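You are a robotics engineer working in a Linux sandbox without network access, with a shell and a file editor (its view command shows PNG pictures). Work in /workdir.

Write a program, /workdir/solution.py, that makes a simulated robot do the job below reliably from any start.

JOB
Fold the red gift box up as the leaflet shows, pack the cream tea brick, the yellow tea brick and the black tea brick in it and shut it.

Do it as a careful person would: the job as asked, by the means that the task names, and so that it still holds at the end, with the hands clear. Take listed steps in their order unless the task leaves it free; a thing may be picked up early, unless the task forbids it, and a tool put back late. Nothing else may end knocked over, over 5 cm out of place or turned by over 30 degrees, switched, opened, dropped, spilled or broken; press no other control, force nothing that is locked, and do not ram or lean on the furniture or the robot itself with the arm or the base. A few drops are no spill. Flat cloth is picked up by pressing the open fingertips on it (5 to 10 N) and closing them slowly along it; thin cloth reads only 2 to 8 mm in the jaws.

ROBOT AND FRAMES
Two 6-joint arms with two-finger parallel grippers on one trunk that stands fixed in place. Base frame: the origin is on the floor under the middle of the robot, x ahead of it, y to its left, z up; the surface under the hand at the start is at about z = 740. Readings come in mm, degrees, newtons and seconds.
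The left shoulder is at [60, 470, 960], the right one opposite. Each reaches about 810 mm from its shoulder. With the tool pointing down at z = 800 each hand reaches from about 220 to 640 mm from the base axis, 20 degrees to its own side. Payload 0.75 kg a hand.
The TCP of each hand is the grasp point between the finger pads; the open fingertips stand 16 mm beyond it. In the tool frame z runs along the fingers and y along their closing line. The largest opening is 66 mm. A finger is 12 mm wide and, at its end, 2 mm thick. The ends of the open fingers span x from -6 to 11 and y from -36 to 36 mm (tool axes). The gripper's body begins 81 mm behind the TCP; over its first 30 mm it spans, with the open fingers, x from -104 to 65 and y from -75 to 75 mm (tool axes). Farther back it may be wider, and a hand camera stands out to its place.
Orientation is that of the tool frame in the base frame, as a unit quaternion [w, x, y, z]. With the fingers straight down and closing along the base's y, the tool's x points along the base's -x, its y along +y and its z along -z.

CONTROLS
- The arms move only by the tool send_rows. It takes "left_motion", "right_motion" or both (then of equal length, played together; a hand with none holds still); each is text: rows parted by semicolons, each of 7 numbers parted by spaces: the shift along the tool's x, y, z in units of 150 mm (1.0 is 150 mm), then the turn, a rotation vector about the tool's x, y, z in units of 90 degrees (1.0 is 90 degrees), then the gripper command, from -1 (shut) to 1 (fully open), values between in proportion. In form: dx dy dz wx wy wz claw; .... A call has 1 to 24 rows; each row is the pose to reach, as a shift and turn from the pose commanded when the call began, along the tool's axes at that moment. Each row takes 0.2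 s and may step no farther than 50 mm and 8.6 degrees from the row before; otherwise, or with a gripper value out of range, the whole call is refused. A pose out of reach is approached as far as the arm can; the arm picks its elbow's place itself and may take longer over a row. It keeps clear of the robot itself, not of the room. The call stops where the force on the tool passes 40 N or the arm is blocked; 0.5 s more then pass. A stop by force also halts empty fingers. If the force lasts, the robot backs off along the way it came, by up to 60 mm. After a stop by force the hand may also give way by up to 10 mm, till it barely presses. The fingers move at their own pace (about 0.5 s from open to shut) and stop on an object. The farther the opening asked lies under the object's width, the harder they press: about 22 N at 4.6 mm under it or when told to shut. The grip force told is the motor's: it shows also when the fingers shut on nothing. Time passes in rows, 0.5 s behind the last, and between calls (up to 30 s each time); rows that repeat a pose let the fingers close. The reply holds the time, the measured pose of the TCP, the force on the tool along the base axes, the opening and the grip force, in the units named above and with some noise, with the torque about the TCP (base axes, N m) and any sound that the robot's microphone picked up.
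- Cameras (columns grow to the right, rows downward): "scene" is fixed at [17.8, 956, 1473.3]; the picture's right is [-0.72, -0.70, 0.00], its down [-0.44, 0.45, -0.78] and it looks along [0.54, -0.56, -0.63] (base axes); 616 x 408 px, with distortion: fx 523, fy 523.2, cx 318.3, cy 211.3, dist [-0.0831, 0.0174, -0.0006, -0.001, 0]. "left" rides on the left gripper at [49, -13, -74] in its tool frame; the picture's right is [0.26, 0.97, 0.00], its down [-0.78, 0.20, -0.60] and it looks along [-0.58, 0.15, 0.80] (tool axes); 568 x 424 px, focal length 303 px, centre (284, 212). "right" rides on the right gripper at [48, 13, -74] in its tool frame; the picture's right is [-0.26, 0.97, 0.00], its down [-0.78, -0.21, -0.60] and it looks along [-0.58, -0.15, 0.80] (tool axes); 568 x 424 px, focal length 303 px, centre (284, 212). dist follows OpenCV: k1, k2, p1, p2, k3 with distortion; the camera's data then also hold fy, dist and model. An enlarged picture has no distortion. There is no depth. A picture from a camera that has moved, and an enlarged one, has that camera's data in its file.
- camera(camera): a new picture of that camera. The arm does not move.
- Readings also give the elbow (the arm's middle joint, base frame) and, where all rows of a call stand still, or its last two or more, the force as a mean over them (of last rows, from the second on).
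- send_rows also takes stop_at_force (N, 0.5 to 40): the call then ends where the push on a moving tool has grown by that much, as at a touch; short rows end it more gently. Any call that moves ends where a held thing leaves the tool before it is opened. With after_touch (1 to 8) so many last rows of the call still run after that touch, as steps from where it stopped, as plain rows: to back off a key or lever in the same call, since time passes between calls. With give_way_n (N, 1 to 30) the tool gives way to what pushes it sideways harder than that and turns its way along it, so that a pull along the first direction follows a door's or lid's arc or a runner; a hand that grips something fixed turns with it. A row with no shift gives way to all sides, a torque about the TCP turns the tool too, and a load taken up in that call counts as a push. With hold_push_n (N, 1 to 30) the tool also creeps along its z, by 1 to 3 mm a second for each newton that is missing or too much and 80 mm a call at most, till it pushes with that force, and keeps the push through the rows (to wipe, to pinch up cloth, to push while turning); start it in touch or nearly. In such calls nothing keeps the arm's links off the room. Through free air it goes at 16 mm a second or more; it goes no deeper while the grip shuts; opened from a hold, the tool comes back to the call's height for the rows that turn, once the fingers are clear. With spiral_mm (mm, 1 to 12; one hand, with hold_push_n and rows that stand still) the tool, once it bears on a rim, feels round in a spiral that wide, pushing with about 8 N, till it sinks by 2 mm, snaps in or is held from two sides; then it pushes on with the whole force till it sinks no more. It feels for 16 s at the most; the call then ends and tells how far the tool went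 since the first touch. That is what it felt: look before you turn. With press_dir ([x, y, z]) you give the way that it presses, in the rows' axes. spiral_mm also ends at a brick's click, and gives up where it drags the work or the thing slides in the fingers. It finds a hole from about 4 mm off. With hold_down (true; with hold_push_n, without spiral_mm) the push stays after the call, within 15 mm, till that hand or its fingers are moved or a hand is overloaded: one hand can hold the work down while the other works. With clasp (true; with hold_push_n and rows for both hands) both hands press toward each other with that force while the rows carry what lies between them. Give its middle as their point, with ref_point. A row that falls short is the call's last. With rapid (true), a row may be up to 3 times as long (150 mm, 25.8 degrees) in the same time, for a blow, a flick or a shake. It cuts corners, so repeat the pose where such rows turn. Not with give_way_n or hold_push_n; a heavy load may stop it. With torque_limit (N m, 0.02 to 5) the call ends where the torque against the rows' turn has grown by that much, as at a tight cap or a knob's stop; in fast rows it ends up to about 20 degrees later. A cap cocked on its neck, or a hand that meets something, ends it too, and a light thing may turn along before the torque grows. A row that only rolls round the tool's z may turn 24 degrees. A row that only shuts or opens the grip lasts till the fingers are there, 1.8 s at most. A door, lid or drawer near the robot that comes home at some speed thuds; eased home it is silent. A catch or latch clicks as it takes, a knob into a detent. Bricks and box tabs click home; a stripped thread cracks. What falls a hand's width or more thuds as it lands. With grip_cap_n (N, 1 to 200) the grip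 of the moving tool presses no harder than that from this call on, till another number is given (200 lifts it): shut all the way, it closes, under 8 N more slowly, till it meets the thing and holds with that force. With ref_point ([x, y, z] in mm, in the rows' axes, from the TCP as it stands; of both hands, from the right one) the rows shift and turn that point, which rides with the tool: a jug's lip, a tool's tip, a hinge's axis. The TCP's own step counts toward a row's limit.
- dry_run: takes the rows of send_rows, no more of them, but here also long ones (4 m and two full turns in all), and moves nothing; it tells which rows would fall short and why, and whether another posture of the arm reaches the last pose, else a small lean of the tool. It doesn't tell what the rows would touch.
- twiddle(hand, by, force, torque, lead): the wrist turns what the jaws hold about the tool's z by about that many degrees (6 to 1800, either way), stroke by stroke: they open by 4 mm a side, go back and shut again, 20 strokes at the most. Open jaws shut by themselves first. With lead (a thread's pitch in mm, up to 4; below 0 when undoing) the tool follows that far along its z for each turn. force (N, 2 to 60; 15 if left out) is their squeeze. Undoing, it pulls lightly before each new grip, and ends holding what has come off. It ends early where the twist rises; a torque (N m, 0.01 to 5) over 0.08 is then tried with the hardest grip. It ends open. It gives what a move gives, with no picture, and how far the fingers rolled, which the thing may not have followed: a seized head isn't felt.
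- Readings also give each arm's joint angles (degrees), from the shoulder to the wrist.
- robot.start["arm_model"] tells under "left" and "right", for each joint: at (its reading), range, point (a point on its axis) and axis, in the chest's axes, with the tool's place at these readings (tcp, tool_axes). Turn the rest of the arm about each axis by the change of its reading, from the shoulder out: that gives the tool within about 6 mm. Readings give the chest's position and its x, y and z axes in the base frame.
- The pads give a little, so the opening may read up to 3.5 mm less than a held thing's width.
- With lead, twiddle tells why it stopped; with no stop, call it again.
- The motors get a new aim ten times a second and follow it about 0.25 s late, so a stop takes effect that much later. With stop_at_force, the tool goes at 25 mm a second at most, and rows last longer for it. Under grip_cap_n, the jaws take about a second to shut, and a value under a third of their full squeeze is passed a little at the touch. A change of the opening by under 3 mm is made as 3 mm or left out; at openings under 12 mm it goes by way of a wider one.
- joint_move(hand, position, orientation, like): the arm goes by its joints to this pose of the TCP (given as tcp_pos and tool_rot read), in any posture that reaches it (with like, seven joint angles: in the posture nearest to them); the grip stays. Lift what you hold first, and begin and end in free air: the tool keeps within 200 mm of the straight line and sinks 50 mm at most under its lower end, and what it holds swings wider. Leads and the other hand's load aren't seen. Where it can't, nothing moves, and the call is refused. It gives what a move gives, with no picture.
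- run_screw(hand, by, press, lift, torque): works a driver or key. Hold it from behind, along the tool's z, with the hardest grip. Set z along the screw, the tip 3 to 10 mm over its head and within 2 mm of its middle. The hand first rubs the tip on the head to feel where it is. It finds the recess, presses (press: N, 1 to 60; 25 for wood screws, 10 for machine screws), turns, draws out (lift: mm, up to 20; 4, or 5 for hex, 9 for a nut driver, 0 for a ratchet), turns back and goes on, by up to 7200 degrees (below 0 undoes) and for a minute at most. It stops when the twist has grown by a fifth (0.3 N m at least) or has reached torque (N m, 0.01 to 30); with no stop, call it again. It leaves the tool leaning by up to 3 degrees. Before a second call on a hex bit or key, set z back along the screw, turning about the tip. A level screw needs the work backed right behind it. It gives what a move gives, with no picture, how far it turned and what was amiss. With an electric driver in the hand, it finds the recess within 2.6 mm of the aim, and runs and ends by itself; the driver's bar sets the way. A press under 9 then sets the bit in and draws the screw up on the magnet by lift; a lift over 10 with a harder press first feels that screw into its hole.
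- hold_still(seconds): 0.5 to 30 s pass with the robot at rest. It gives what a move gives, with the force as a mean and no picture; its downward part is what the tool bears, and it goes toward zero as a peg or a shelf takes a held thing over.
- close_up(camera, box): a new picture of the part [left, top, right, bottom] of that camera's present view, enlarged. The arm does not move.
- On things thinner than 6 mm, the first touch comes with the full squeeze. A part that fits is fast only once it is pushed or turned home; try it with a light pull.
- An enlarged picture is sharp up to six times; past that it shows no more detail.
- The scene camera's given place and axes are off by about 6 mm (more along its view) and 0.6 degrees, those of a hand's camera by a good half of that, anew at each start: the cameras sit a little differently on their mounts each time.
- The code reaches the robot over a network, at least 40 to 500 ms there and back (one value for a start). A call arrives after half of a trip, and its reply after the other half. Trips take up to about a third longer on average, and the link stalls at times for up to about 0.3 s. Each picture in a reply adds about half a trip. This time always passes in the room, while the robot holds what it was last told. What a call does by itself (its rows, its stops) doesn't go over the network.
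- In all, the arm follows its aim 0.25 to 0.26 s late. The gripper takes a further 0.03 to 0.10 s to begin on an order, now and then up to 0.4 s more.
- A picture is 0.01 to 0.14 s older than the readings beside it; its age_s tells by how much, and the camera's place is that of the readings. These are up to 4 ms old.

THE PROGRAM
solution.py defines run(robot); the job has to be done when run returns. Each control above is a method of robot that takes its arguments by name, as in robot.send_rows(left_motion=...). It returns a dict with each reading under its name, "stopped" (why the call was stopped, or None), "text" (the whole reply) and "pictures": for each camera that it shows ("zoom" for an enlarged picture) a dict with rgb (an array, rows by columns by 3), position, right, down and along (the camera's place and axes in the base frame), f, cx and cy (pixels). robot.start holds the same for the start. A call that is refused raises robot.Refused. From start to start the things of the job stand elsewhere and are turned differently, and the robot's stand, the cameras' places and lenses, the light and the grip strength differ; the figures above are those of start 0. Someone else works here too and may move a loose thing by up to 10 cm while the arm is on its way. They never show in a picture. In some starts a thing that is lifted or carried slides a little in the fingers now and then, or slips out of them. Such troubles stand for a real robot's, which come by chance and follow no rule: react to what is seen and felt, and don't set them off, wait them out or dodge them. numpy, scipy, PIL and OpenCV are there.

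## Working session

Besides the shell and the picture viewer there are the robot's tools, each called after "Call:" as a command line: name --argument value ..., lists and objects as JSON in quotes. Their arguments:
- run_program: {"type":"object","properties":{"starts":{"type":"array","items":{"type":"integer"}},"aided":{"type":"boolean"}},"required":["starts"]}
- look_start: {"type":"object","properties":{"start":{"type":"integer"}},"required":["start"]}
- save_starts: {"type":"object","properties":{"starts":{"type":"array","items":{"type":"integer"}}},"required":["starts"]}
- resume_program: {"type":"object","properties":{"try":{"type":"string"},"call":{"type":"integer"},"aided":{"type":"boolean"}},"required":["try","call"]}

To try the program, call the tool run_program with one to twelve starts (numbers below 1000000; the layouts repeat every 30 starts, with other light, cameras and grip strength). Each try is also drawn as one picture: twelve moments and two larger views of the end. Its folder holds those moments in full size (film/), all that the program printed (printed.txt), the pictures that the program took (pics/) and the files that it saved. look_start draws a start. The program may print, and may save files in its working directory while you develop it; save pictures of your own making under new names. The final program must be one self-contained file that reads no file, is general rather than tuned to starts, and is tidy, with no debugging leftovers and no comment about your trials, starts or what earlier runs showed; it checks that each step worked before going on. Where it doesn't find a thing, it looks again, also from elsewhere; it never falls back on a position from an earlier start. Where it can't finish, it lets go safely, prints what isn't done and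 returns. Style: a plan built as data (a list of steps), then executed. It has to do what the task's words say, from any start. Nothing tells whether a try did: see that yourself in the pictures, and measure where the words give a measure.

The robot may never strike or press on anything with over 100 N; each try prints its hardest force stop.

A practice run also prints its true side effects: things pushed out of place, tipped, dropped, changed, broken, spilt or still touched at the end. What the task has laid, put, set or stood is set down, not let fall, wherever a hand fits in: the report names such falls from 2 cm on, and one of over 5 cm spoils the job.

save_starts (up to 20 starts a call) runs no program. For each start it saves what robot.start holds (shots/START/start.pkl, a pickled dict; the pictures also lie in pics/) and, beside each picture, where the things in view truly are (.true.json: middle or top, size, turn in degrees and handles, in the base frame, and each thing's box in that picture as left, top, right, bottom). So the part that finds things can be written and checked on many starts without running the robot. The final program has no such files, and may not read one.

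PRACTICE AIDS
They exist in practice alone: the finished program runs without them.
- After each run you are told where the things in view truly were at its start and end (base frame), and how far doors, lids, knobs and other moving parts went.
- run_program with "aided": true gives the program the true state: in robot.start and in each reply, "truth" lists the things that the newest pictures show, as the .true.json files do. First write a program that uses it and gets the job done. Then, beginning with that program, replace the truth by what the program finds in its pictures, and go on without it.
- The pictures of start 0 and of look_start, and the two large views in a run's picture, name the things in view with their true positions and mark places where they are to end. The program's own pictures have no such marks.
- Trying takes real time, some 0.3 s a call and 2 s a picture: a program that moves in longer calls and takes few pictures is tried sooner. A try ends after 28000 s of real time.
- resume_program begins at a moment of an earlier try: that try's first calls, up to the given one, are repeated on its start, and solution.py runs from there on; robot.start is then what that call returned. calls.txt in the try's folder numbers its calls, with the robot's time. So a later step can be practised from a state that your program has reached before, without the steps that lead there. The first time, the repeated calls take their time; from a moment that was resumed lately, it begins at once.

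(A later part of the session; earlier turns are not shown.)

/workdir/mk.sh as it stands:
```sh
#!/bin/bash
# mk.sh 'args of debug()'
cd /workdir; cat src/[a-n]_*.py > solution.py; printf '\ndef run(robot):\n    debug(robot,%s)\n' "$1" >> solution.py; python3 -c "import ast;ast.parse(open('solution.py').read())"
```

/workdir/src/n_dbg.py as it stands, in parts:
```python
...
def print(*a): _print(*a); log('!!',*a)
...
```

```bash
cd /workdir && cat src/n_dbg.py; sed -n 845,875p runs/122_start55/calls.txt | cut -c1-260; ls runs/122_start55 runs/122_start75
```

```text
import pickle,os,sys,time,traceback
from PIL import Image
np.set_printoptions(precision=1,suppress=True,linewidth=200)
TN={'front':'front wall','top':'wall top','inner':'inner wall','back':'back wall','flap':'lid flap','left wing':'left lid wing','right wing':'right lid wing'}
_log=open('log.txt','a',buffering=1) if os.path.basename(os.getcwd())!='workdir' else sys.stdout
def log(*a): _log.write(' '.join(map(str,a))+'\n')
_print=print
def print(*a): _print(*a); log('!!',*a)
def short(f): return ''.join(w[0] for w in f.split()) if ' ' in f else f
class Spy:
    """counts calls, remembers the truth, traces each call"""
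    def __init__(s,robot,n=0): s.r=robot; s.n=n; s.start=robot.start; s.Refused=robot.Refused; s.truth={}; s.bricks=[]; s.clock=0; s.keep(robot.start); s.rig=None; s.old={}; s.tr=open('trace.txt','a',buffering=1)
    def keep(s,r):
        for t in r.get('truth') or []:
            if t['name']!='tea brick': s.truth[t['name']]=t
        s.bricks=[t for t in r.get('truth') or [] if t['name']=='tea brick']
        if 'clock' in r: s.clock=r['clock']
    def __getattr__(s,name):
        def call(**k):
            s.n+=1
            r=getattr(s.r,name)(**k); s.keep(r); s.last=r
            extra=[l for l in r['text'].splitlines() if not l.startswith(('clock','left_','right_','chest','left joints','right joints')) and 'times; it' not in l and 'every row' not in l and 'stops so far' not in l]
            f=sys._getframe(1); st=[]
            while f and len(st)<9: st.append(f.f_code.co_name); f=f.f_back
            st=[x for x in st if x not in('play','go','work','run','attempt','carry_out','debug','<module>','take','g','<listcomp>') and not x.startswith('_')][:3]
            if extra and name not in('camera','close_up'): log('   [%d]'%s.n,'<'.join(st),extra)
            line='%d %.0fs %s'%(s.n,s.clock,'<'.join(st))
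            if name in('send_rows','joint_move') and s.rig:
                B=inv(s.rig.belief.box)
                for h in HANDS:
                    if h+'_motion' in k or k.get('hand')==h:
                        a=s.rig.arms[h]; T=s.rig.belief.tool(h,a.chain.inverse(from_reading(r[h+'_tcp_pos'],r[h+'_tool_rot']))[0])
                        line+=' %s%s lag%s w%.1f F%s'%(h[0],apply(B@T,TIP).round(),((apply(a.goal,TIP)-apply(T,TIP))@B[:3,:3].T).round(),r[h+'_gripper_width'],np.r_[B[:3,:3]@r[h+'_wrist_force'],r[h+'_finger_force']].round())
            if s.truth.get('red gift box'):
                b=s.truth['red gift box']; now=dict(s.angles(),x=b['centre'][0],y=b['centre'][1],z=b['centre'][2],yaw=b['yaw'],tilt=b['tilt'])
                ch={f:a for f,a in now.items() if abs(a-s.old.get(f,0))>.9}; s.old.update(ch)
                line+=' | '+' '.join('%s=%.0f'%(short(f),a) for f,a in ch.items())
            s.tr.write(re.sub(r'\s+',' ',line.replace('.]',']').replace('. ',' ').replace('[ ','[').replace('-0 ','0 '))+'\n')
            return r
        return call
    def angles(s):
        return {f:s.truth['red gift box '+TN.get(f,f)]['now'] for f in FOLDS if 'red gift box '+TN.get(f,f) in s.truth}
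def compare(rig):
    r=rig.robot; be=rig.belief; b=r.truth.get('red gift box'); B=be.box
    if not b: return 'box %s %.0f '%(B[:2,3],yaw_of(B))+' '.join('%s=%.0f'%(short(f),a) for f,a in be.angles.items() if abs(a)>2)
    an=r.angles(); last=getattr(r,'shown',{}); r.__dict__['shown']=dict(an); last=last if isinstance(last,dict) else {}
    return 'box %s %.0f err %s %.1f '%(B[:2,3].round(),yaw_of(B),B[:3,3]+[0,0,1]-b['centre'],wrap(yaw_of(B)-b['yaw']))+' '.join('%s=%.0f(%.0f)'%(short(f),a,be.angles[f]) for f,a in an.items() if abs(a-be.angles[f])>2.5 or abs(a-last.get(f,0))>1.5)
def save(rig,k):
    pickle.dump((rig.robot.n,k,{k:v for k,v in rig.__dict__.items() if k not in('belief','arms','robot')},{k:v for k,v in rig.belief.__dict__.items() if k!='chains'},{h:{k:v for k,v in a.__dict__.items() if k not in('chain','belief')} for h,a in rig.arms.items()},{h:a.chain.__dict__ for h,a in rig.arms.items()}),open(f'ck_{rig.robot.n}.pkl','wb'))
def load(robot,path):
    n,k,rd,bd,ad,cd=pickle.load(open(path,'rb'))
    rig=Rig.__new__(Rig); rig.__dict__.update(rd); rig.robot=robot and Spy(robot,n); rig.__dict__.setdefault('farther',dict.fromkeys(FOLDS,0))
    ch={}
    for h in HANDS: ch[h]=Chain.__new__(Chain); ch[h].__dict__.update(cd[h])
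    rig.belief=Belief.__new__(Belief); rig.belief.__dict__.update(bd); rig.belief.chains=ch; rig.arms={}
    if not hasattr(rig.belief,'free'):
        rig.belief.free=list(FOLDS)
        if k>17: rig.belief.lock({"top": 89, "inner": 91, "left front ear": 89.5, "right front ear": 89.5}); rig.belief.expect({"front":89.5},1)
    for h in HANDS:
        a=Arm.__new__(Arm); a.__dict__.update(ad[h]); a.chain=ch[h]; a.belief=rig.belief; rig.arms[h]=a
    return rig,k
def snap(rig,tag,at=(0,0,20),size=170):
    """scene close-up round a point of the box frame"""
    v=View('scene',SCENE[0]); P=apply(inv(v.read),apply(rig.belief.box,at)); u=v.project(P); w=size*v.f[0]/P[2]
    w=max(w,52); box=[int(max(u[0]-w,0)),int(max(u[1]-w*.66,0)),int(min(u[0]+w,v.width)),int(min(u[1]+w*.66,v.height))]
    im=np.ascontiguousarray(rig.robot.close_up(camera='scene',box=box)['pictures']['zoom']['rgb'])
    im=np.uint8(255*np.clip(im/np.percentile(im,99),0,1)**.7)
    cv2.putText(im,'%d %s'%(rig.robot.n,tag),(4,18),0,.6,(255,255,0),2); Image.fromarray(im).save('snap_%04d.jpg'%rig.robot.n)
SCENE=[None]
def overlay(be,view,name,tag=''):
    C=inv(be.box)@be.camera(view)[0]; im=np.uint8(255*np.clip(view.rgb/np.percentile(view.rgb,99),0,1)**.7)
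    im[view.hidden]=im[view.hidden]//2+np.uint8([0,0,60])
    m=match_rim(view,C,be.angles,3); tg=m.target[m.found]
    for ring in outlines(be.angles):
        X=apply(inv(C),ring)
        if X[:,2].min()>10: cv2.polylines(im,[np.int32(view.project(X)*16)],True,(0,255,255),1,cv2.LINE_AA,4)
    for t in tg: im[int(np.clip(t[1]+.5,0,view.height-1)),int(np.clip(t[0]+.5,0,view.width-1))]=(255,255,0)
    cv2.putText(im,'%s %s'%(name,tag),(4,18),0,.6,(255,255,0),2); Image.fromarray(im).save('ov_%s.jpg'%name)
_see=Belief.see_box; RIG=[None]
def see_box(be,views,reaches):
    rig=RIG[0]; n=rig.robot.n; st=be.state; tips={h:apply(inv(be.box),a.tip) for h,a in rig.arms.items()}
    who=[sys._getframe(k).f_code.co_name for k in (1,2)]; who=who[who[0]=='fit_box']
    met,tried=_see(be,views,reaches)
    rig.robot.tr.write('   %s %s %d/%d %s\n'%(who,''.join(v.name[0] for v in views),met,tried,'%s d%.3f'%(apply(inv(be.box),rig.arms[views[0].name].tip)-tips[views[0].name],discord(be,views[0])) if who=='look' else ''))
    if who!='seek_box' and len(views)==1:
        for v in views: overlay(be,v,'%04d%s'%(n,v.name[0]),'%s %d/%d%s'%(who,met,tried,' d%.3f'%discord(be,v) if who=='look' else ''))
    if not os.path.exists('see_%04d.pkl'%n) and len(views)==1: pickle.dump((st,reaches,[(v.name,v.rgb,v.read,v.f,v.centre,v.dist,np.packbits(v.hidden)) for v in views],rig.robot.angles(),rig.robot.truth.get('red gift box'),{h:c.__dict__ for h,c in be.chains.items()}),open('see_%04d.pkl'%n,'wb'))
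    return met,tried
_read=read_box
def read_box_(be,views,folds):
    rig=RIG[0]; n=rig.robot.n; t0=time.time()
    pickle.dump((be.state,(list(folds),be.surveyed),[(v.name,v.rgb,v.read,v.f,v.centre,v.dist,np.packbits(v.hidden)) for v in views],rig.robot.angles(),rig.robot.truth.get('red gift box'),{h:c.__dict__ for h,c in be.chains.items()}),open('sur_%04d.pkl'%n,'wb'))
    ok=_read(be,views,folds)
    for k,v in enumerate(views): overlay(be,v,'%04d%d%s'%(n,k,v.name[0]),'survey')
    rig.robot.tr.write('   read %s %.1fs misfits %s\n'%(ok,time.time()-t0,misfits(be,views,be.angles))); return ok
_spot=spot_bricks
def spot_bricks_(view,camera,plane,radius):
    f=_spot(view,camera,plane,radius); r=RIG[0].robot; out=[]
    for c,T in f.items():
        t=min(r.bricks,key=lambda b:np.linalg.norm(b['centre'][:2]-T[:2,3]),default=None)
        out.append('%s %s'%(c,T[:2,3].round())+(' err %s %.0f'%(T[:2,3]-t['centre'][:2],wrap(2*(yaw_of(T)-t['yaw']))/2) if t else ''))
    r.tr.write('   spot '+'; '.join(out)+'\n'); return f
POSES=[]; STEP=[0]; _aim=Arm.aim_for
def aim_for_(arm,q,push):
    rig=RIG[0]
    if rig and rig.arms[arm.hand] is arm: POSES.append((STEP[0],rig.robot.n+1,arm.hand,np.float32(q+arm.belief.joint_error(arm.hand,q)),arm.opening))
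    return _aim(arm,q,push)
Arm.aim_for=aim_for_
def debug(robot,ck=None,stop=99,tries=None,after=None,k0=None):
    global TRIES,spot_bricks,read_box
    Belief.see_box=see_box; spot_bricks=spot_bricks_; read_box=read_box_
    if tries: TRIES=tries
    if ck:
        import glob
        def dirof(c): return '/workdir/runs/'+c[0].replace('.','_start')
        def miss(c):
            r,_=load(None,'%s/ck_%d.pkl'%(dirof(c),c[1])); s=robot.start
            if 'right_tcp_pos' in s: return sum(np.linalg.norm(a.chain.forward(a.q)[0][:3,3]-s[h+'_tcp_pos']) for h,a in r.arms.items())
            return sum(np.linalg.norm((a.chain.forward(a.q)[0]@camera_mount(h))[:3,3]-s['pictures'][h]['position']) for h,a in r.arms.items() if h in s['pictures'])
        if isinstance(ck,list): log([round(miss(c),1) for c in ck]); ck=min(ck,key=miss)
        d=dirof(ck); rig,k=load(robot,'%s/ck_%d.pkl'%(d,ck[1])); SCENE[0]=pickle.load(open(d+'/scene.pkl','rb'))
    else: rig,k=Rig(Spy(robot)),0; SCENE[0]=robot.start['pictures']['scene']
    if k0 is not None: k=k0
    pickle.dump(SCENE[0],open('scene.pkl','wb')); RIG[0]=rig.robot.rig=rig; t0=time.time()
    try:
        for k in range(k,min(stop,len(PLAN))):
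            rig.robot.tr.write('== %d %s\n'%(k,PLAN[k].what))
            STEP[0]=k; ok=carry_out(rig,PLAN[k]); save(rig,k+1); pickle.dump((POSES,{h:a.chain.__dict__ for h,a in rig.arms.items()}),open('poses.pkl','wb'))
            log('%d %s%s [%d %.0fs/%.0fs] %s'%(k,PLAN[k].what,'' if ok else ' FAILED',rig.robot.n,rig.robot.clock,time.time()-t0,compare(rig)))
            if not ok: break
        if after: after(rig)
    except Exception: log(traceback.format_exc()[-900:])
def tips(rig,hand,tag=''):
    a=rig.arms[hand]; T=inv(rig.belief.box)@a.tool
    log('      %s w%.1f'%(tag,a.width),*sorted((apply(T,TIP+k*a.width/2*V) for k in(1,-1)),key=lambda p:abs(p[0])))
845 1491.5 s send_rows
846 1493.0 s send_rows
847 1493.9 s send_rows
848 1497.6 s send_rows
849 1498.9 s send_rows
850 1499.1 s camera
851 1501.2 s send_rows
852 1503.9 s send_rows
853 1505.6 s send_rows
854 1508.5 s send_rows
855 1508.7 s camera
856 1510.0 s send_rows
857 1511.3 s send_rows
858 1512.6 s send_rows
859 1513.9 s send_rows
860 1514.8 s send_rows
861 1515.7 s joint_move
862 1516.7 s joint_move
863 1518.0 s send_rows
864 1519.7 s send_rows
865 1521.4 s send_rows
866 1523.0 s send_rows
867 1524.6 s send_rows
runs/122_start55:
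calls.txt
film
film.png
pics
printed.txt
solution.py

runs/122_start75:
calls.txt
film
film.png
pics
printed.txt
solution.py
```

```bash
cd /workdir && cat runs/122_start55/printed.txt; cat > solution.py <<'E'
def run(robot):
    print(robot.start["text"])
    print([t for t in robot.start.get("truth",[]) if t["name"]=="red gift box"])
E
```

```text
lock the front wall: a hand fell short of its pose
lock the front wall: a hand fell short of its pose
lock the front wall: a hand fell short of its pose
lock the front wall: a hand fell short of its pose
lock the front wall: a hand fell short of its pose
lock the front wall: a hand fell short of its pose
Not done: lock the front wall; start the lid; fold the left wing up; fold the right wing up; fold the flap up; raise the back wall; pack the cream brick; pack the yellow brick; pack the black brick; check the bricks; tuck the lid in; press the lid flush
```

Call:
resume_program --try "122.55" --call 860 --aided true

```text
refused: try: one of 121_start63, 121_start44, 122_start75, 122_start55, 122_start50, 122_start77, 122_start56, 122_start37, 122_start52, 122_start83, 122_start51, 122_start118
```

Call:
resume_program --try "122_start55" --call 860 --aided true

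```text
start 55: the program ran to its end; ended at 1515 s after 0 calls; force stops 0; side effects: brick box front is still touched; brick box roll is still touched; brick box inner is still touched; picture: runs/123_start55/film.png
truly, at the start (base frame, mm): red gift box middle [328.0, 130.0, 741.0], turned -111.0 degrees; tea brick middle [369.0, -88.0, 749.0], turned 145.0 degrees; red gift box inside top [330.0, 129.0, 743.0], turned -111.0 degrees; tea brick middle [454.0, -207.0, 749.0], turned -6.0 degrees; tea brick middle [579.0, -27.0, 749.0], turned 153.0 degrees; red gift box right lid wing middle [442.0, -36.0, 741.0], turned to 0.0 degrees (shut 90.0, open 0.0); red gift box right back ear middle [361.0, -16.0, 741.0], turned to 0.0 degrees (shut 90.0, open 0.0); red gift box left side middle [373.0, 246.0, 741.0], turned to 0.0 degrees (shut 90.0, open 0.0); red gift box right side middle [283.0, 14.0, 741.0], turned to 0.0 degrees (shut 90.0, open 0.0); red gift box left back ear middle [451.0, 215.0, 741.0], turned to 0.0 degrees (shut 90.0, open 0.0); red gift box left front ear middle [292.0, 277.0, 741.0], turned to -0.0 degrees (shut 90.0, open 0.0); red gift box front wall middle [249.0, 161.0, 741.0], turned to -0.0 degrees (shut 90.0, open 0.0); red gift box back wall middle [407.0, 100.0, 741.0], turned to -0.0 degrees (shut 90.0, open 0.0); red gift box wall top middle [225.0, 170.0, 741.0], turned to -0.0 degrees (shut 90.0, open 0.0); red gift box lid middle [480.0, 71.0, 741.0], turned to -0.0 degrees (shut 90.0, open 0.0); red gift box inner wall middle [202.0, 179.0, 741.0], turned to -0.0 degrees (shut 90.0, open 0.0)
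truly, at the end (base frame, mm): red gift box middle [402.0, 32.0, 743.0], turned 0.0 degrees; tea brick middle [412.0, -275.0, 749.0], turned 180.0 degrees; red gift box inside top [402.0, 34.0, 744.0], turned 0.0 degrees; tea brick middle [492.0, -276.0, 749.0], turned 179.0 degrees; red gift box front wall middle [402.0, -30.0, 766.0], turned to 89.7 degrees (shut 90.0, open 0.0); red gift box inner wall middle [402.0, -23.0, 766.0], turned to 96.8 degrees (shut 90.0, open 0.0); red gift box wall top middle [402.0, -26.0, 788.0], turned to 83.8 degrees (shut 90.0, open 0.0); red gift box left front ear middle [329.0, -26.0, 765.0], turned to 89.6 degrees (shut 90.0, open 0.0); red gift box left side middle [301.0, 32.0, 764.0], turned to 89.7 degrees (shut 90.0, open 0.0); red gift box right side middle [504.0, 32.0, 767.0], turned to 89.6 degrees (shut 90.0, open 0.0); red gift box left back ear middle [326.0, 89.0, 764.0], turned to 91.8 degrees (shut 90.0, open 0.0); red gift box right back ear middle [479.0, 86.0, 766.0], turned to 100.5 degrees (shut 90.0, open 0.0); red gift box back wall middle [403.0, 116.0, 743.0], turned to 0.0 degrees (shut 90.0, open 0.0); red gift box lid middle [403.0, 195.0, 743.0], turned to 0.1 degrees (shut 90.0, open 0.0); red gift box left lid wing middle [289.0, 198.0, 742.0], turned to 0.4 degrees (shut 90.0, open 0.0); red gift box right lid wing middle [516.0, 198.0, 745.0], turned to 0.3 degrees (shut 90.0, open 0.0)
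truly, parts that move: red gift box right lid wing turns from 90 (shut) to 0 (open) degrees: 0 at the start, 0 to 0.4 on the way, 0.3 at the end; red gift box right back ear turns from 90 (shut) to 0 (open) degrees: 0 at the start, -68.3 to 172 on the way, 100.5 at the end; red gift box left side turns from 90 (shut) to 0 (open) degrees: 0 at the start, -1.6 to 159.4 on the way, 89.7 at the end; red gift box right side turns from 90 (shut) to 0 (open) degrees: 0 at the start, -0.4 to 157.9 on the way, 89.6 at the end; red gift box left back ear turns from 90 (shut) to 0 (open) degrees: 0 at the start, -72.8 to 172 on the way, 91.8 at the end; red gift box left front ear turns from 90 (shut) to 0 (open) degrees: -0 at the start, -72.9 to 135.5 on the way, 89.6 at the end; red gift box front wall turns from 90 (shut) to 0 (open) degrees: -0 at the start, -0 to 90.6 on the way, 89.7 at the end; red gift box back wall turns from 90 (shut) to 0 (open) degrees: -0 at the start, -0.5 to 2.2 on the way, 0 at the end
clock: 1514.8
left_tcp_pos: [297.7, -37.1, 804.8]
left_tool_rot: [0.25, 0.87, 0.389, 0.171]
left_wrist_force: [-0.9, -3.8, 23.0]
left_ft_torque: [0.24, -0.22, 0.24]
left_gripper_width: 0.0
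left_finger_force: 23.8
left_joint angles: [72.7, 38.9, 0.0, 90.0, -46.4, 31.8, -23.1]
left_elbow: [129.9, 246.0, 1155.9]
left hand out of reach, approached as far as the arm can: row 1 (row 1: the arm would meet the robot's body; short by 4.0 mm and 0.0 degrees)
right_tcp_pos: [406.8, -30.3, 761.8]
right_tool_rot: [-0.012, 0.044, 0.999, -0.013]
right_wrist_force: [8.5, 11.5, -7.3]
right_ft_torque: [-0.23, 0.05, 0.0]
right_gripper_width: 8.6
right_finger_force: 11.6
right_joint angles: [51.6, 58.1, 0.0, 52.6, 0.3, 71.2, 56.5]
right_elbow: [238.1, -246.1, 1068.0]
left joints allow a turn about the tool's z of: [0.0, -200.0]
chest position: [-0.2, 0.0, 959.9]
chest axes: [[1.0, 0.0, 0.0002], [0.0, 1.0, 0.0], [-0.0002, 0.0, 1.0]]
[{'name': 'red gift box', 'centre': [402.0, 32.0, 743.0], 'size': [203.0, 123.0, 3.0], 'yaw': 0.0, 'tilt': 1, 'foot_top_z': [740.0, 746.0]}]
```

```bash
cd /workdir && cat t.sh; cat src/e_arm.py; ls runs | tail -60 | tr '\n' ' '; for d in runs/11[0-9]_start* runs/120_start*; do [ -f $d/trace.txt ] && { n=$(grep -c "seat_tabs" $d/trace.txt); [ $n -gt 0 ] && echo "$d $n $(grep -h click $d/log.txt | sed -E 's/ +/ /g' | cut -c1-60 | tr '\n' ' ')"; }; done
```

```text
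#!/bin/bash
cd /workdir; PYTHONPATH=/workdir:$PYTHONPATH python3 "$@"


# ---------------------------------------------------------------- the arms

HANDS = ("left", "right")
OTHER = {"left": "right", "right": "left"}
SIGN = {"left": -1, "right": 1}                 # along the box's U
FULL_OPENING = 66.0
JOINTS = [0, 1, 3, 4, 5, 6]
UPPER_ARM, FOREARM, HAND = np.array([59.55, 0, 300.0]), 300.0, 199.7
TOOL_AT_ZERO = np.array([[0.0, 0, 1], [0, 1, 0], [-1, 0, 0]])
TIP = np.array([3.2, 0.0, 16.0])                # the middle between the fingertips, in the tool frame


def from_reading(position, quaternion):
    w, x, y, z = quaternion
    return pose(Rotation.from_quat([x, y, z, w]).as_matrix(), position)


def camera_mount(hand):
    side = 1 if hand == "left" else -1
    return pose(spin(2, -90 - 14.88 * side) @ spin(0, 36.6) @ spin(2, 180), (48.55, -12.9 * side, -74.8))


def finger_hull(side, opening):
    """The corners of one finger in the tool frame."""
    rings = [(16, -1.7, 8.1, 0, 2), (-39, -21, 19.5, 5, 26), (-56, -28, 27, 7, 27), (-81, -22, 22, 9, 30)]
    return np.array([(x, side * (opening / 2 + y), z) for z, x0, x1, y0, y1 in rings for x in (x0, x1) for y in (y0, y1)])


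def block(xs, ys, zs):
    return np.array([(x, y, z) for x in xs for y in ys for z in zs], float)


HAND_BLOCKS = [block((-36, 36), (-75, 75), (-112, -81)), block((34, 65), (-28, 28), (-92, -62)),
               block((-135, -75), (-25, 25), (-150, -92)), block((-80, 30), (-32, 32), (-215, -110))]


class Chain:
    """The six joints of one arm."""

    def __init__(self, hand, start):
        model = start["arm_model"][hand]
        self.mirror = -1 if hand == "left" else 1
        self.shoulder = np.add(start["chest position"], model["point"][1])
        self.range = np.array(model["range"])[JOINTS]

    def forward(self, q):
        """The tool's pose, and a point on each joint's axis with its direction."""
        m = self.mirror
        R1 = spin(2, m * q[0])
        R3 = R1 @ spin(1, q[1] + q[2] - 90)
        R4 = R3 @ spin(0, m * q[3])
        R5 = R4 @ spin(1, q[4])
        elbow = self.shoulder + R1 @ spin(1, q[1]) @ UPPER_ARM
        wrist = elbow + FOREARM * R3[:, 0]
        return (pose(R5 @ spin(0, m * q[5]) @ TOOL_AT_ZERO, wrist + HAND * R5[:, 0]),
                np.array([self.shoulder, self.shoulder, elbow, wrist, wrist, wrist]),
                np.array([m * UP, R1[:, 1], R1[:, 1], m * R3[:, 0], R4[:, 1], m * R5[:, 0]]))

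    def inverse(self, T):
        """The joint angles for a pose, elbow up and wrist bent down, and their least distance from a limit."""
        m, upper = self.mirror, np.linalg.norm(UPPER_ARM)
        wrist = T[:3, 3] - HAND * T[:3, 2] - self.shoulder
        far = np.linalg.norm(wrist)
        excess = max(far - upper - FOREARM, 0)
        bend = np.arccos(np.clip((far ** 2 - upper ** 2 - FOREARM ** 2) / (2 * upper * FOREARM), -1, 1))
        lean = np.arctan2(np.hypot(*wrist[:2]), wrist[2]) - np.arctan2(FOREARM * np.sin(bend), upper + FOREARM * np.cos(bend))
        crank = np.arctan2(UPPER_ARM[0], UPPER_ARM[2])
        q = np.degrees([m * np.arctan2(wrist[1], wrist[0]), lean - crank, bend + crank, 0, 0, 0])
        W = (spin(2, m * q[0]) @ spin(1, q[1] + q[2] - 90)).T @ T[:3, :3] @ TOOL_AT_ZERO.T
        q[3:] = np.degrees([m * np.arctan2(W[1, 0], -W[2, 0]), np.arccos(np.clip(W[0, 0], -1, 1)),
                            m * np.arctan2(W[0, 1], W[0, 2])])
        room = min((q - self.range[:, 0]).min(), (self.range[:, 1] - q).min(), np.degrees(bend) - 10 - excess, q[4] - 8)
        return q, float(room)

    def load(self, q):
        """The torque (N m) of the arm's weight on each joint."""
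        T, points, directions = self.forward(q)
        torque = np.zeros(6)
        for middle, weight, joints in (((points[1] + points[2]) / 2, 8.8, 2), ((points[2] + points[3]) / 2, 8.8, 4),
                                       ((points[3] + T[:3, 3]) / 2 - 12 * T[:3, 0], 9.8, 6)):
            lever = middle - points[:joints]
            torque[:joints] += weight * (lever[:, 0] * directions[:joints, 1] - lever[:, 1] * directions[:joints, 0]) / 1000
        return torque

    def hulls(self, q, opening):
        """Convex parts that enclose the arm; the first two are the fingers."""
        T, points, directions = self.forward(q)
        parts = [apply(T, part) for part in [finger_hull(1, opening), finger_hull(-1, opening)] + HAND_BLOCKS]
        for a, b in ((points[1], points[2]), (points[2], points[3])):
            link = pose(axes(b - a, directions[1]), a)
            parts.append(apply(link, block((-45, 45), (-50, 50), (-40, np.linalg.norm(b - a) + 30))))
        return parts
109_start27 109_start28 110_start24 110_start27 111_start11 111_start14 111_start18 111_start2 111_start21 111_start6 112_start46 112_start48 112_start54 112_start57 112_start58 112_start62 113_start48 114_start14 114_start18 114_start6 115_start41 115_start43 115_start59 115_start64 115_start72 115_start78 115_start84 115_start88 116_start41 116_start84 116_start88 117_start88 118_start88 119_start88 120_start24 120_start45 120_start7 120_start84 120_start88 121_start35 121_start36 121_start38 121_start39 121_start40 121_start44 121_start49 121_start60 121_start61 121_start63 122_start118 122_start37 122_start50 122_start51 122_start52 122_start55 122_start56 122_start75 122_start77 122_start83 123_start55 runs/110_start24 11  [776] send<seat_tabs<lock_front ['heard: click, click'] 
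runs/110_start27 11  [649] send<seat_tabs<lock_front ['heard: click, click'] 
runs/116_start41 11  [690] send<seat_tabs<lock_front ['heard: click, click'] 
runs/116_start84 11  [805] send<seat_tabs<lock_front ['heard: click, click'] 
runs/116_start88 11  [772] send<seat_tabs<lock_front ['heard: click, click'] 
runs/118_start88 11  [739] send<seat_tabs<lock_front ['heard: click, click'] 
runs/119_start88 11  [707] send<seat_tabs<lock_front ['heard: click, click'] 
runs/120_start24 11  [778] send<seat_tabs<lock_front ['heard: click, click'] 
runs/120_start45 11  [614] send<seat_tabs<lock_front ['heard: click, click'] 
runs/120_start7 11  [611] send<seat_tabs<lock_front ['heard: click, click'] 
runs/120_start84 11  [821] send<seat_tabs<lock_front ['heard: click, click'] 
runs/120_start88 11  [690] send<seat_tabs<lock_front ['heard: click, click'] 
```

```bash
cd /workdir && sed -n 800,1200p runs/122_start55/calls.txt | awk '{printf "%s:%s ", $1, substr($4,1,1)} END{print ""}'
```

```text
800:c 801:s 802:d 803:s 804:c 805:d 806:s 807:c 808:s 809:s 810:s 811:s 812:s 813:c 814:s 815:s 816:s 817:s 818:c 819:s 820:s 821:s 822:s 823:s 824:j 825:j 826:s 827:s 828:s 829:s 830:s 831:s 832:d 833:s 834:c 835:d 836:s 837:c 838:s 839:d 840:s 841:c 842:d 843:s 844:c 845:s 846:s 847:s 848:s 849:s 850:c 851:s 852:s 853:s 854:s 855:c 856:s 857:s 858:s 859:s 860:s 861:j 862:j 863:s 864:s 865:s 866:s 867:s 
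```

```bash
cd /workdir && for d in runs/120_start24 runs/120_start45 runs/120_start7 runs/120_start84 runs/120_start88 runs/116_start41; do echo $d; grep -E "seat_tabs|squeeze_wall" $d/trace.txt | sed -E 's/send<//; s/<lock_front//' | head -13 | cut -c1-170; grep click $d/log.txt; done; sed -n 860,1200p runs/122_start55/calls.txt | awk '{printf "%s:%s ", $1, substr($4,1,1)} END{print ""}'
```

```text
runs/120_start24
711 1183s squeeze_wall r[ 3 -46 17] lag[-3 -4 -10] w22.4 F[-10 -13 3 18] | front=90 top=90 inner=68 rs=89 y=30 z=742
712 1186s squeeze_wall r[ 3 -45 20] lag[-3 -4 -13] w21.4 F[-11 -15 4 17] | top=91 back=2 x=418 y=31 z=743 tilt=1
713 1189s squeeze_wall r[ 5 -44 26] lag[-5 -6 -19] w18.4 F[-12 -14 2 18] | front=89 top=89 inner=72 x=419 y=34 z=742
714 1197s squeeze_wall r[ 6 -43 29] lag[-6 -7 -22] w16.7 F[13 16 4 20] | front=90 top=91 inner=67 back=0 y=36 z=741 tilt=0
770 1287s squeeze_wall r[-1 -51 7] lag[1 2 0] w8.8 F[-12 -13 3 20] | top=71 inner=109 lbe=101 y=39 z=743 tilt=2
771 1289s squeeze_wall r[-1 -61 3] lag[1 3 3] w8.8 F[17 19 -6 11] | top=73 inner=108 back=0 y=36 tilt=1
772 1293s seat_tabs l[-131 82 118] lag[ 37 -138 -57] w0.0 F[ 4 -12 -6 15] | y=35
773 1296s seat_tabs l[-93 -54 62] lag[-1 -2 -0] w0.0 F[-3 13 4 14] | z=744
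774 1296s take_of_box<look<seat_tabs | ls=88
775 1298s seat_tabs l[-87 -59 56] lag[0 -1 0] w0.0 F[-5 15 2 15] | 
776 1299s seat_tabs l[-86 -59 47] lag[-1 -1 3] w0.0 F[0 -4 5 15] | x=422
777 1300s seat_tabs l[-86 -59 46] lag[-1 -1 4] w0.0 F[-1 1 13 15] | top=75 inner=105 x=423
778 1302s seat_tabs l[-86 -59 46] lag[-1 -1 4] w0.0 F[0 -1 19 14] | top=80 inner=100 tilt=2
   [778] send<seat_tabs<lock_front ['heard: click, click']
runs/120_start45
606 1047s squeeze_wall r[ 2 -47 13] lag[-2 -3 -6] w9.9 F[-3 -3 10 32] | front=91 top=70 inner=110 x=408 y=39
607 1049s squeeze_wall r[ 2 -57 12] lag[-2 -1 -5] w8.8 F[14 19 0 12] | top=74 inner=106 z=742
608 1053s seat_tabs l[-137 81 120] lag[ 43 -137 -58] w0.0 F[ 5 -10 -4 26] | y=38
609 1056s seat_tabs l[-95 -55 59] lag[2 -1 2] w0.0 F[-5 12 3 26] | 
610 1056s take_of_box<look<seat_tabs | 
611 1057s seat_tabs l[-89 -59 54] lag[2 -1 2] w0.0 F[-6 14 3 26] | 
612 1059s seat_tabs l[-88 -59 49] lag[1 -1 1] w0.0 F[-2 4 9 26] | x=409 y=37
613 1060s seat_tabs l[-88 -59 49] lag[1 -1 1] w0.0 F[-2 6 13 26] | front=90 top=79 inner=102
614 1061s seat_tabs l[-88 -59 48] lag[1 -1 2] w0.0 F[-1 -3 21 26] | top=80 inner=100
615 1062s seat_tabs l[-88 -59 48] lag[1 -1 2] w0.0 F[-2 6 24 26] | top=83 inner=98 yaw=1
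616 1064s seat_tabs r[ 2 -58 17] lag[-4 0 -10] w23.8 F[-7 -8 -1 0] | top=88 inner=91
617 1065s withdraw<seat_tabs l[-125 -39 117] lag[0 1 -0] w0.0 F[ 4 -14 -4 25] | x=405 y=40
618 1067s withdraw<seat_tabs r[-1 -59 65] lag[-1 1 2] w23.8 F[0 -1 -7 0] | 
   [614] send<seat_tabs<lock_front ['heard: click, click']
runs/120_start7
603 1306s squeeze_wall r[ 1 -49 7] lag[-1 0 -0] w8.8 F[-9 -14 5 32] | front=90 top=71 inner=109 back=2 y=43 z=744 tilt=2
604 1308s squeeze_wall r[-1 -59 3] lag[1 1 4] w8.5 F[16 19 -6 13] | back=0 x=402 y=41 z=742 tilt=0
605 1313s seat_tabs l[-137 80 120] lag[ 43 -136 -58] w0.0 F[3 -9 -4 25] | 
606 1316s seat_tabs l[-94 -53 61] lag[0 -3 1] w0.0 F[-4 10 3 25] | x=403
607 1316s take_of_box<look<seat_tabs | 
608 1318s seat_tabs l[-87 -59 56] lag[0 -1 0] w0.0 F[-4 10 3 24] | z=743
609 1320s seat_tabs l[-87 -59 49] lag[0 -1 1] w0.0 F[-3 6 8 24] | top=72 inner=108 tilt=1
610 1321s seat_tabs l[-87 -59 48] lag[0 -1 2] w0.0 F[-3 5 12 24] | top=76 inner=104
611 1323s seat_tabs l[-87 -59 48] lag[0 -1 2] w0.0 F[-2 -3 20 24] | front=90 top=80 inner=100 z=744
612 1324s seat_tabs l[-87 -59 48] lag[0 -1 2] w0.0 F[-1 4 24 24] | 
613 1326s seat_tabs r[-1 -59 7] lag[-1 2 0] w23.8 F[-3 -3 -5 0] | front=90 top=88 inner=92 x=404 z=742 tilt=0
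614 1329s withdraw<seat_tabs l[-124 -38 116] lag[0 0 1] w0.0 F[ 2 -12 -5 24] | front=89 x=400 y=44 yaw=2
615 1330s withdraw<seat_tabs r[-1 -57 66] lag[-1 0 1] w23.8 F[0 0 -7 0] | 
   [611] send<seat_tabs<lock_front ['heard: click, click']
runs/120_start84
812 1257s squeeze_wall r[ 2 -50 8] lag[-2 1 -1] w9.8 F[-1 -2 4 28] | top=70 inner=110 y=34 z=742
813 1259s squeeze_wall r[ 1 -59 7] lag[-1 0 -0] w8.6 F[14 18 -4 13] | top=71 inner=109 y=33 tilt=1
814 1263s seat_tabs l[-136 79 118] lag[ 42 -135 -57] w0.0 F[ 5 -12 -4 22] | tilt=0
815 1266s seat_tabs l[-94 -55 63] lag[1 -1 -1] w0.0 F[-5 13 5 22] | z=743
816 1266s take_of_box<look<seat_tabs | 
817 1267s seat_tabs l[-87 -58 56] lag[0 -2 -0] w0.0 F[-4 15 3 22] | 
818 1268s seat_tabs l[-87 -59 48] lag[0 -1 2] w0.0 F[-1 2 5 22] | y=32 tilt=1
819 1270s seat_tabs l[-87 -59 48] lag[0 -1 2] w0.0 F[-1 -3 14 22] | top=72 inner=108 x=415
820 1271s seat_tabs l[-86 -58 48] lag[-1 -2 2] w0.0 F[1 -5 17 22] | top=77 inner=104
821 1272s seat_tabs l[-86 -58 47] lag[-1 -2 3] w0.0 F[-2 3 23 22] | top=80 inner=100
822 1273s seat_tabs r[-2 -60 9] lag[-2 2 -2] w23.7 F[4 4 -4 0] | top=87 inner=92 z=742 tilt=0
823 1275s withdraw<seat_tabs l[-124 -39 115] lag[-1 0 2] w0.0 F[ 4 -14 -6 22] | x=410 y=35 yaw=1
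824 1276s withdraw<seat_tabs r[-3 -59 65] lag[-1 1 2] w23.7 F[-1 -1 -6 0] | 
   [821] send<seat_tabs<lock_front ['heard: click, click']
runs/120_start88
682 1158s squeeze_wall r[ 2 -49 10] lag[-2 0 -3] w9.9 F[-1 -3 8 32] | front=91 top=71 inner=109 ls=90 x=409 y=37 z=742
683 1160s squeeze_wall r[0 -58 9] lag[0 0 -2] w8.6 F[15 17 -4 13] | top=74 inner=106 x=406 y=35
684 1165s seat_tabs l[-130 83 117] lag[ 37 -139 -55] w0.0 F[ 4 -10 -5 26] | 
685 1168s seat_tabs l[-92 -56 61] lag[-1 0 1] w0.0 F[-3 10 3 25] | y=36 z=743
686 1168s take_of_box<look<seat_tabs | x=407
687 1170s seat_tabs l[-86 -61 55] lag[-1 1 1] w0.0 F[-4 12 4 26] | 
688 1171s seat_tabs l[-87 -61 48] lag[0 1 2] w0.0 F[-2 -2 8 26] | z=744 tilt=1
689 1172s seat_tabs l[-86 -61 48] lag[-1 1 2] w0.0 F[1 -2 13 26] | top=76 inner=104 y=35
690 1173s seat_tabs l[-86 -61 47] lag[-1 1 3] w0.0 F[1 -3 19 25] | front=90 top=80 inner=100
691 1174s seat_tabs l[-86 -61 47] lag[-1 1 3] w0.0 F[0 -1 24 25] | 
692 1176s seat_tabs r[-1 -57 11] lag[-1 0 -4] w23.8 F[-1 -1 -3 0] | front=91 top=87 inner=92 z=742 tilt=0
693 1178s withdraw<seat_tabs l[-125 -38 116] lag[0 0 1] w0.0 F[ 3 -13 -5 26] | front=89 x=403 y=41 z=741 yaw=2
694 1179s withdraw<seat_tabs r[-1 -59 67] lag[0 1 -0] w23.8 F[-3 -2 -7 0] | y=40 z=742
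   [690] send<seat_tabs<lock_front ['heard: click, click']
runs/116_start41
682 1165s squeeze_wall r[ 3 -48 13] lag[-3 -2 -6] w9.4 F[-12 -16 8 31] | front=90 top=73 inner=107 y=41 z=742 tilt=1
683 1167s squeeze_wall r[ 2 -58 10] lag[-2 0 -3] w8.8 F[14 16 -2 13] | top=77 inner=104 tilt=0
684 1172s seat_tabs l[-137 80 120] lag[ 43 -136 -58] w0.0 F[3 -9 -4 26] | x=410
685 1175s seat_tabs l[-93 -56 62] lag[0 -1 -0] w0.0 F[-3 11 3 26] | 
686 1175s take_of_box<look<seat_tabs | 
687 1176s seat_tabs l[-87 -59 55] lag[0 -1 1] w0.0 F[-5 11 3 26] | 
688 1178s seat_tabs l[-86 -59 48] lag[-1 -1 2] w0.0 F[-1 2 8 26] | x=411 y=40
689 1179s seat_tabs l[-86 -59 48] lag[-1 -1 2] w0.0 F[-2 9 14 26] | front=90 top=80 inner=100
690 1180s seat_tabs l[-86 -60 47] lag[-1 0 3] w0.0 F[-1 -4 21 25] | top=81 inner=100 z=743 tilt=1
691 1182s seat_tabs l[-86 -59 47] lag[-1 -1 3] w0.0 F[1 -1 23 26] | top=82 inner=99 z=742 tilt=0
692 1183s seat_tabs r[0 -58 13] lag[-2 0 -6] w23.8 F[-3 -3 -3 0] | top=88 inner=91
693 1185s withdraw<seat_tabs l[-123 -38 117] lag[-1 0 0] w0.0 F[ 4 -12 -4 26] | x=407 y=43 yaw=1
694 1186s withdraw<seat_tabs r[-2 -60 65] lag[0 2 2] w23.8 F[1 0 -7 0] | 
   [690] send<seat_tabs<lock_front ['heard: click, click']
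860:s 861:j 862:j 863:s 864:s 865:s 866:s 867:s 
```

```bash
cd /workdir && ./mk.sh 'stop=5,tries=3' && cat runs/122_start75/printed.txt | cut -c1-200; cat src/f_belief.py
```

```text
calibrate the arms at the work place: the left hand does not hold what it should (opening 2 mm)
calibrate the arms at the work place: the left hand does not hold what it should (opening 2 mm)
calibrate the arms at the work place: the left hand does not hold what it should (opening 2 mm)
calibrate the arms at the work place: the left hand does not hold what it should (opening 4 mm)
calibrate the arms at the work place: the left hand does not hold what it should (opening 10 mm)
calibrate the arms at the work place: the left hand does not hold what it should (opening 11 mm)
Not done: calibrate the arms at the work place; start the left side; start the right side; fold the left side up; fold the right side up; turn the left front ear in; turn the left back ear in; square 


# ---------------------------------------------------------------- what is known

TABLE = 740.0


def carries(fold, name):
    return name is not None and (name == fold or carries(fold, PANELS[name].parent))


CARRIES = np.array([[carries(fold, name) for fold in FOLDS] for name in PANELS], float)


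def turn_effect(point, axis):
    """What one degree about an axis does to all points, as a shift at the origin and a turn."""
    turn = np.radians(axis)
    return np.r_[np.cross(point, turn), turn]


def pose_effects(T):
    return np.column_stack([np.r_[a, 0, 0, 0] for a in T[:3, :3].T] + [turn_effect(T[:3, 3], a) for a in T[:3, :3].T])


class Belief:
    """A Kalman filter over the errors of arms and cameras, the box's pose and its fold angles."""

    GIVING = [1, 2, 4]

    def __init__(self, chains):
        spreads = {"scene": [6, 6, 10, 0.6, 0.6, 0.6], "table": [3], "box": [0] * 6, "folds": [0] * len(FOLDS)}
        for hand in HANDS:
            spreads[hand + " joints"] = [2, 1, 1, 3, 3, 3]
            spreads[hand + " give"] = [0.04, 0.06, 0.2]
            spreads[hand + " mount"] = [2.5, 2.5, 3.5, 0.35, 0.35, 0.35]
        ends = np.cumsum([len(s) for s in spreads.values()])
        self.at = {name: np.arange(end - len(s), end) for (name, s), end in zip(spreads.items(), ends)}
        self.prior = np.concatenate(list(spreads.values()))
        self.chains = chains
        self.forget()

    def forget(self):
        self.x, self.P = np.zeros(len(self.prior)), np.diag(self.prior ** 2.0)
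        self.x[self.at["table"]] = TABLE
        self.surveyed = self.angles             # the fold angles at the last full look
        self.free = list(FOLDS)                 # the folds that can still move

    @property
    def state(self):
        return self.x.copy(), self.P.copy()

    @state.setter
    def state(self, state):
        self.x, self.P = (part.copy() for part in state)

    @property
    def table(self):
        return float(self.x[self.at["table"]][0])

    @property
    def box(self):
        x, y, yaw, lift, roll, pitch = self.x[self.at["box"]]
        return flat(x, y, yaw, self.table + lift) @ pose(spin(0, roll) @ spin(1, pitch))

    @property
    def angles(self):
        return dict(zip(FOLDS, self.x[self.at["folds"]]))

    def loosen(self, part, spread):
        self.P[self.at[part], self.at[part]] += np.square(spread)

    def reset(self, index, value, spread):
        self.x[index] = value
        self.P[index, :] = self.P[:, index] = 0
        self.P[index, index] = np.square(spread)

    def set_box(self, T, mm, degrees):
        self.reset(self.at["box"], [T[0, 3], T[1, 3], yaw_of(T), 0, 0, 0], [mm, mm, degrees, 0.05, 0.02, 0.02])

    def nudge_box(self, by):
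        """The box has been slid by this much along its own axes."""
        self.x[self.at["box"][:2]] += (self.box[:3, :3] @ by)[:2]

    def expect(self, angles, spread):
        for fold, angle in angles.items():
            self.reset(self.at["folds"][FOLDS.index(fold)], angle, spread)

    def lock(self, angles):
        self.expect(angles, 0)
        self.surveyed = {**self.surveyed, **angles}
        self.free = [fold for fold in self.free if fold not in angles]

    def loosen_folds(self, spread):
        """Panels that have left the table may have moved by this many degrees."""
        self.loosen("folds", [(spread if bent(self.angles, fold) else 0.05) * (fold in self.free) for fold in FOLDS])

    def joint_error(self, hand, q):
        error = self.x[self.at[hand + " joints"]].copy()
        error[self.GIVING] += self.x[self.at[hand + " give"]] * self.extra_load(hand, q)
        return error

    def extra_load(self, hand, q):
        return self.chains[hand].load(q)[self.GIVING] - [9, 4, 0]

    def tool(self, hand, q):
        """Where the tool truly is when its joints read q."""
        return self.chains[hand].forward(q + self.joint_error(hand, q))[0]

    def camera(self, view):
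        """The true pose of a picture's camera, and how each unknown moves it."""
        effects = np.zeros((6, len(self.x)))
        if view.name == "scene":
            T = view.read @ twist(self.x[self.at["scene"]])
            effects[:, self.at["scene"]] = pose_effects(T)
            return T, effects
        hand, chain = view.name, self.chains[view.name]
        q = chain.inverse(view.read @ inv(camera_mount(hand)))[0]
        tool, points, directions = chain.forward(q + self.joint_error(hand, q))
        T = tool @ camera_mount(hand) @ twist(self.x[self.at[hand + " mount"]])
        joints = np.column_stack([turn_effect(p, d) for p, d in zip(points, directions)])
        effects[:, self.at[hand + " joints"]] = joints
        effects[:, self.at[hand + " give"]] = joints[:, self.GIVING] * self.extra_load(hand, q)
        effects[:, self.at[hand + " mount"]] = pose_effects(T)
        return T, effects

    @staticmethod
    def levers(view, camera, points, normal):
        """Pixels of points, and how far a shift and a turn of them moves each along its normal in the picture."""
        seen = apply(inv(camera), points)
        pull = normal * view.f / seen[:, 2:]
        pull = np.c_[pull, -np.sum(pull * seen[:, :2], 1) / seen[:, 2]] @ camera[:3, :3].T
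        return view.project(seen), np.c_[pull, np.cross(points, pull)]

    def rim_misses(self, view, wobble, match):
        """How far (pixels) matched rim points lie off their targets, and the slopes of that."""
        index, normal, target = match[:3]
        points, owners = RIM[index], RIM_OWNER[index]
        camera, effects = self.camera(view)
        camera, box, poses = camera @ twist(wobble), self.box, panel_poses(self.angles)
        pixels, levers = self.levers(view, camera, apply(box, place_points(poses, points, owners)), normal)
        effects = -effects
        effects[2, self.at["table"]] = 1
        effects[:, self.at["box"]] = pose_effects(flat(*box[:2, 3], 0, box[2, 3]))[:, [0, 1, 5, 2, 3, 4]]
        effects[:, self.at["box"][4:]] = pose_effects(box)[:, 3:5]
        creases = [(box @ poses[fold], PANELS[fold]) for fold in FOLDS]
        effects[:, self.at["folds"]] = np.column_stack([turn_effect(apply(T, p.pivot), T[:3, :3] @ p.axis) for T, p in creases])
        slopes = levers @ effects
        slopes[:, self.at["folds"]] *= CARRIES[owners]
        return np.sum((pixels - target) * normal, 1), slopes, -levers @ pose_effects(camera)

    def see_box(self, views, reaches):
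        """Takes in pictures of the box; returns how many rim points are where the model puts them, and out of how many."""
        n, mean = len(self.x), self.x.copy()
        wobble = np.tile([0.4, 0.4, 0.4, 0.08, 0.08, 0.08], len(views))
        prior = linalg.block_diag(self.P, np.diag(wobble ** 2))
        values, vectors = np.linalg.eigh(prior)
        root = vectors * np.sqrt(np.maximum(values, 0))
        z, matches = np.zeros(len(prior)), []
        for reach in reaches:
            for turn in range(3):
                change = root @ z
                self.x, wobbles = mean + change[:n], change[n:].reshape(-1, 6)
                if turn == 0:
                    matches = [match_rim(view, inv(self.box) @ self.camera(view)[0] @ twist(w), self.angles, reach)
                               for view, w in zip(views, wobbles)]
                H, g, misses = np.eye(len(z)), z.copy(), []
                for k, view in enumerate(views):
                    miss, slopes, own = self.rim_misses(view, wobbles[k], matches[k])
                    J = slopes @ root[:n] + own @ root[n + 6 * k:n + 6 * k + 6]
                    width = np.clip(np.linalg.norm(J, axis=1), 0.8, max(reach / 4, 0.8))
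                    weight = matches[k].found / (1 + (miss / width) ** 2) ** 2 / (1.5 * width) ** 2
                    H += J.T @ (weight[:, None] * J)
                    g += J.T @ (weight * miss)
                    misses.append(miss)
                z = z - np.linalg.solve(H, g)
        self.x = mean + (root @ z)[:n]
        self.P = root[:n] @ np.linalg.solve(H, root[:n].T)
        met = np.concatenate([(match.found & (np.abs(miss) < 1.5))[match.broad] for match, miss in zip(matches, misses)])
        return met.sum(), len(met)

    def update(self, miss, slopes, noise):
        gain = np.linalg.solve(slopes @ self.P @ slopes.T + np.diag(np.square(noise)), slopes @ self.P).T
        self.x = self.x - gain @ miss
        self.P = self.P - gain @ slopes @ self.P

    def see_fingers(self, view):
        """Finds how the camera sits on its mount from the outline of the open fingers."""
        index = self.at[view.name + " mount"]
        edges = [((-1.68, 33, 15.9), (-0.349, 0.094, -1), np.arange(3, 45, 2.0)),
                 ((-1.68, 33, 15.9), (1, 0, 0), np.arange(2, 9.0)),
                 ((8.14, 35, 15.9), (0.206, 0.419, -1), np.arange(3, 36, 1.5))]
        rows = np.array([np.array([np.add(a, np.multiply(s, d)), d, (2, 42, -5)]) * [1, side, 1]
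                         for side in (1, -1) for a, d, steps in edges for s in steps])
        points, along, core = rows[:, 0], rows[:, 1], rows[:, 2]
        mean, P, brightness = self.x.copy(), self.P.copy(), view.smooth.max(2)
        for reach in (22, 22, 12, 6, 3, 3):
            camera = camera_mount(view.name) @ twist(self.x[index])
            pixels, ahead, middle = (view.project(apply(inv(camera), p)) for p in (points, points + along, core))
            normal = (ahead - pixels)[:, ::-1] * [1, -1]
            outward = np.sign(np.sum((pixels - middle) * normal, 1, keepdims=True))
            normal *= outward / np.linalg.norm(normal, axis=1, keepdims=True)
            steps = np.arange(-reach - 0.5, reach + 0.51, 0.25)
            profile = view.sample(brightness, pixels[:, None] + steps[:, None] * normal[:, None])
            rise = profile[:, 4:] - profile[:, :-4]
            miss = -steps[2:-2][np.argmax(rise / (profile[:, :-4] + 30) ** 0.3, 1)]
            slopes = np.zeros((len(miss), len(mean)))
            slopes[:, index] = -self.levers(view, camera, points, normal)[1] @ pose_effects(camera)
            noise = np.maximum(reach / 3, 1.5) * (1 + (4 * miss / reach) ** 2) + 100 * (rise.max(1) < 4)
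            before = miss + slopes @ (mean - self.x)
            self.x, self.P = mean.copy(), P.copy()
            self.update(before, slopes, noise)
```

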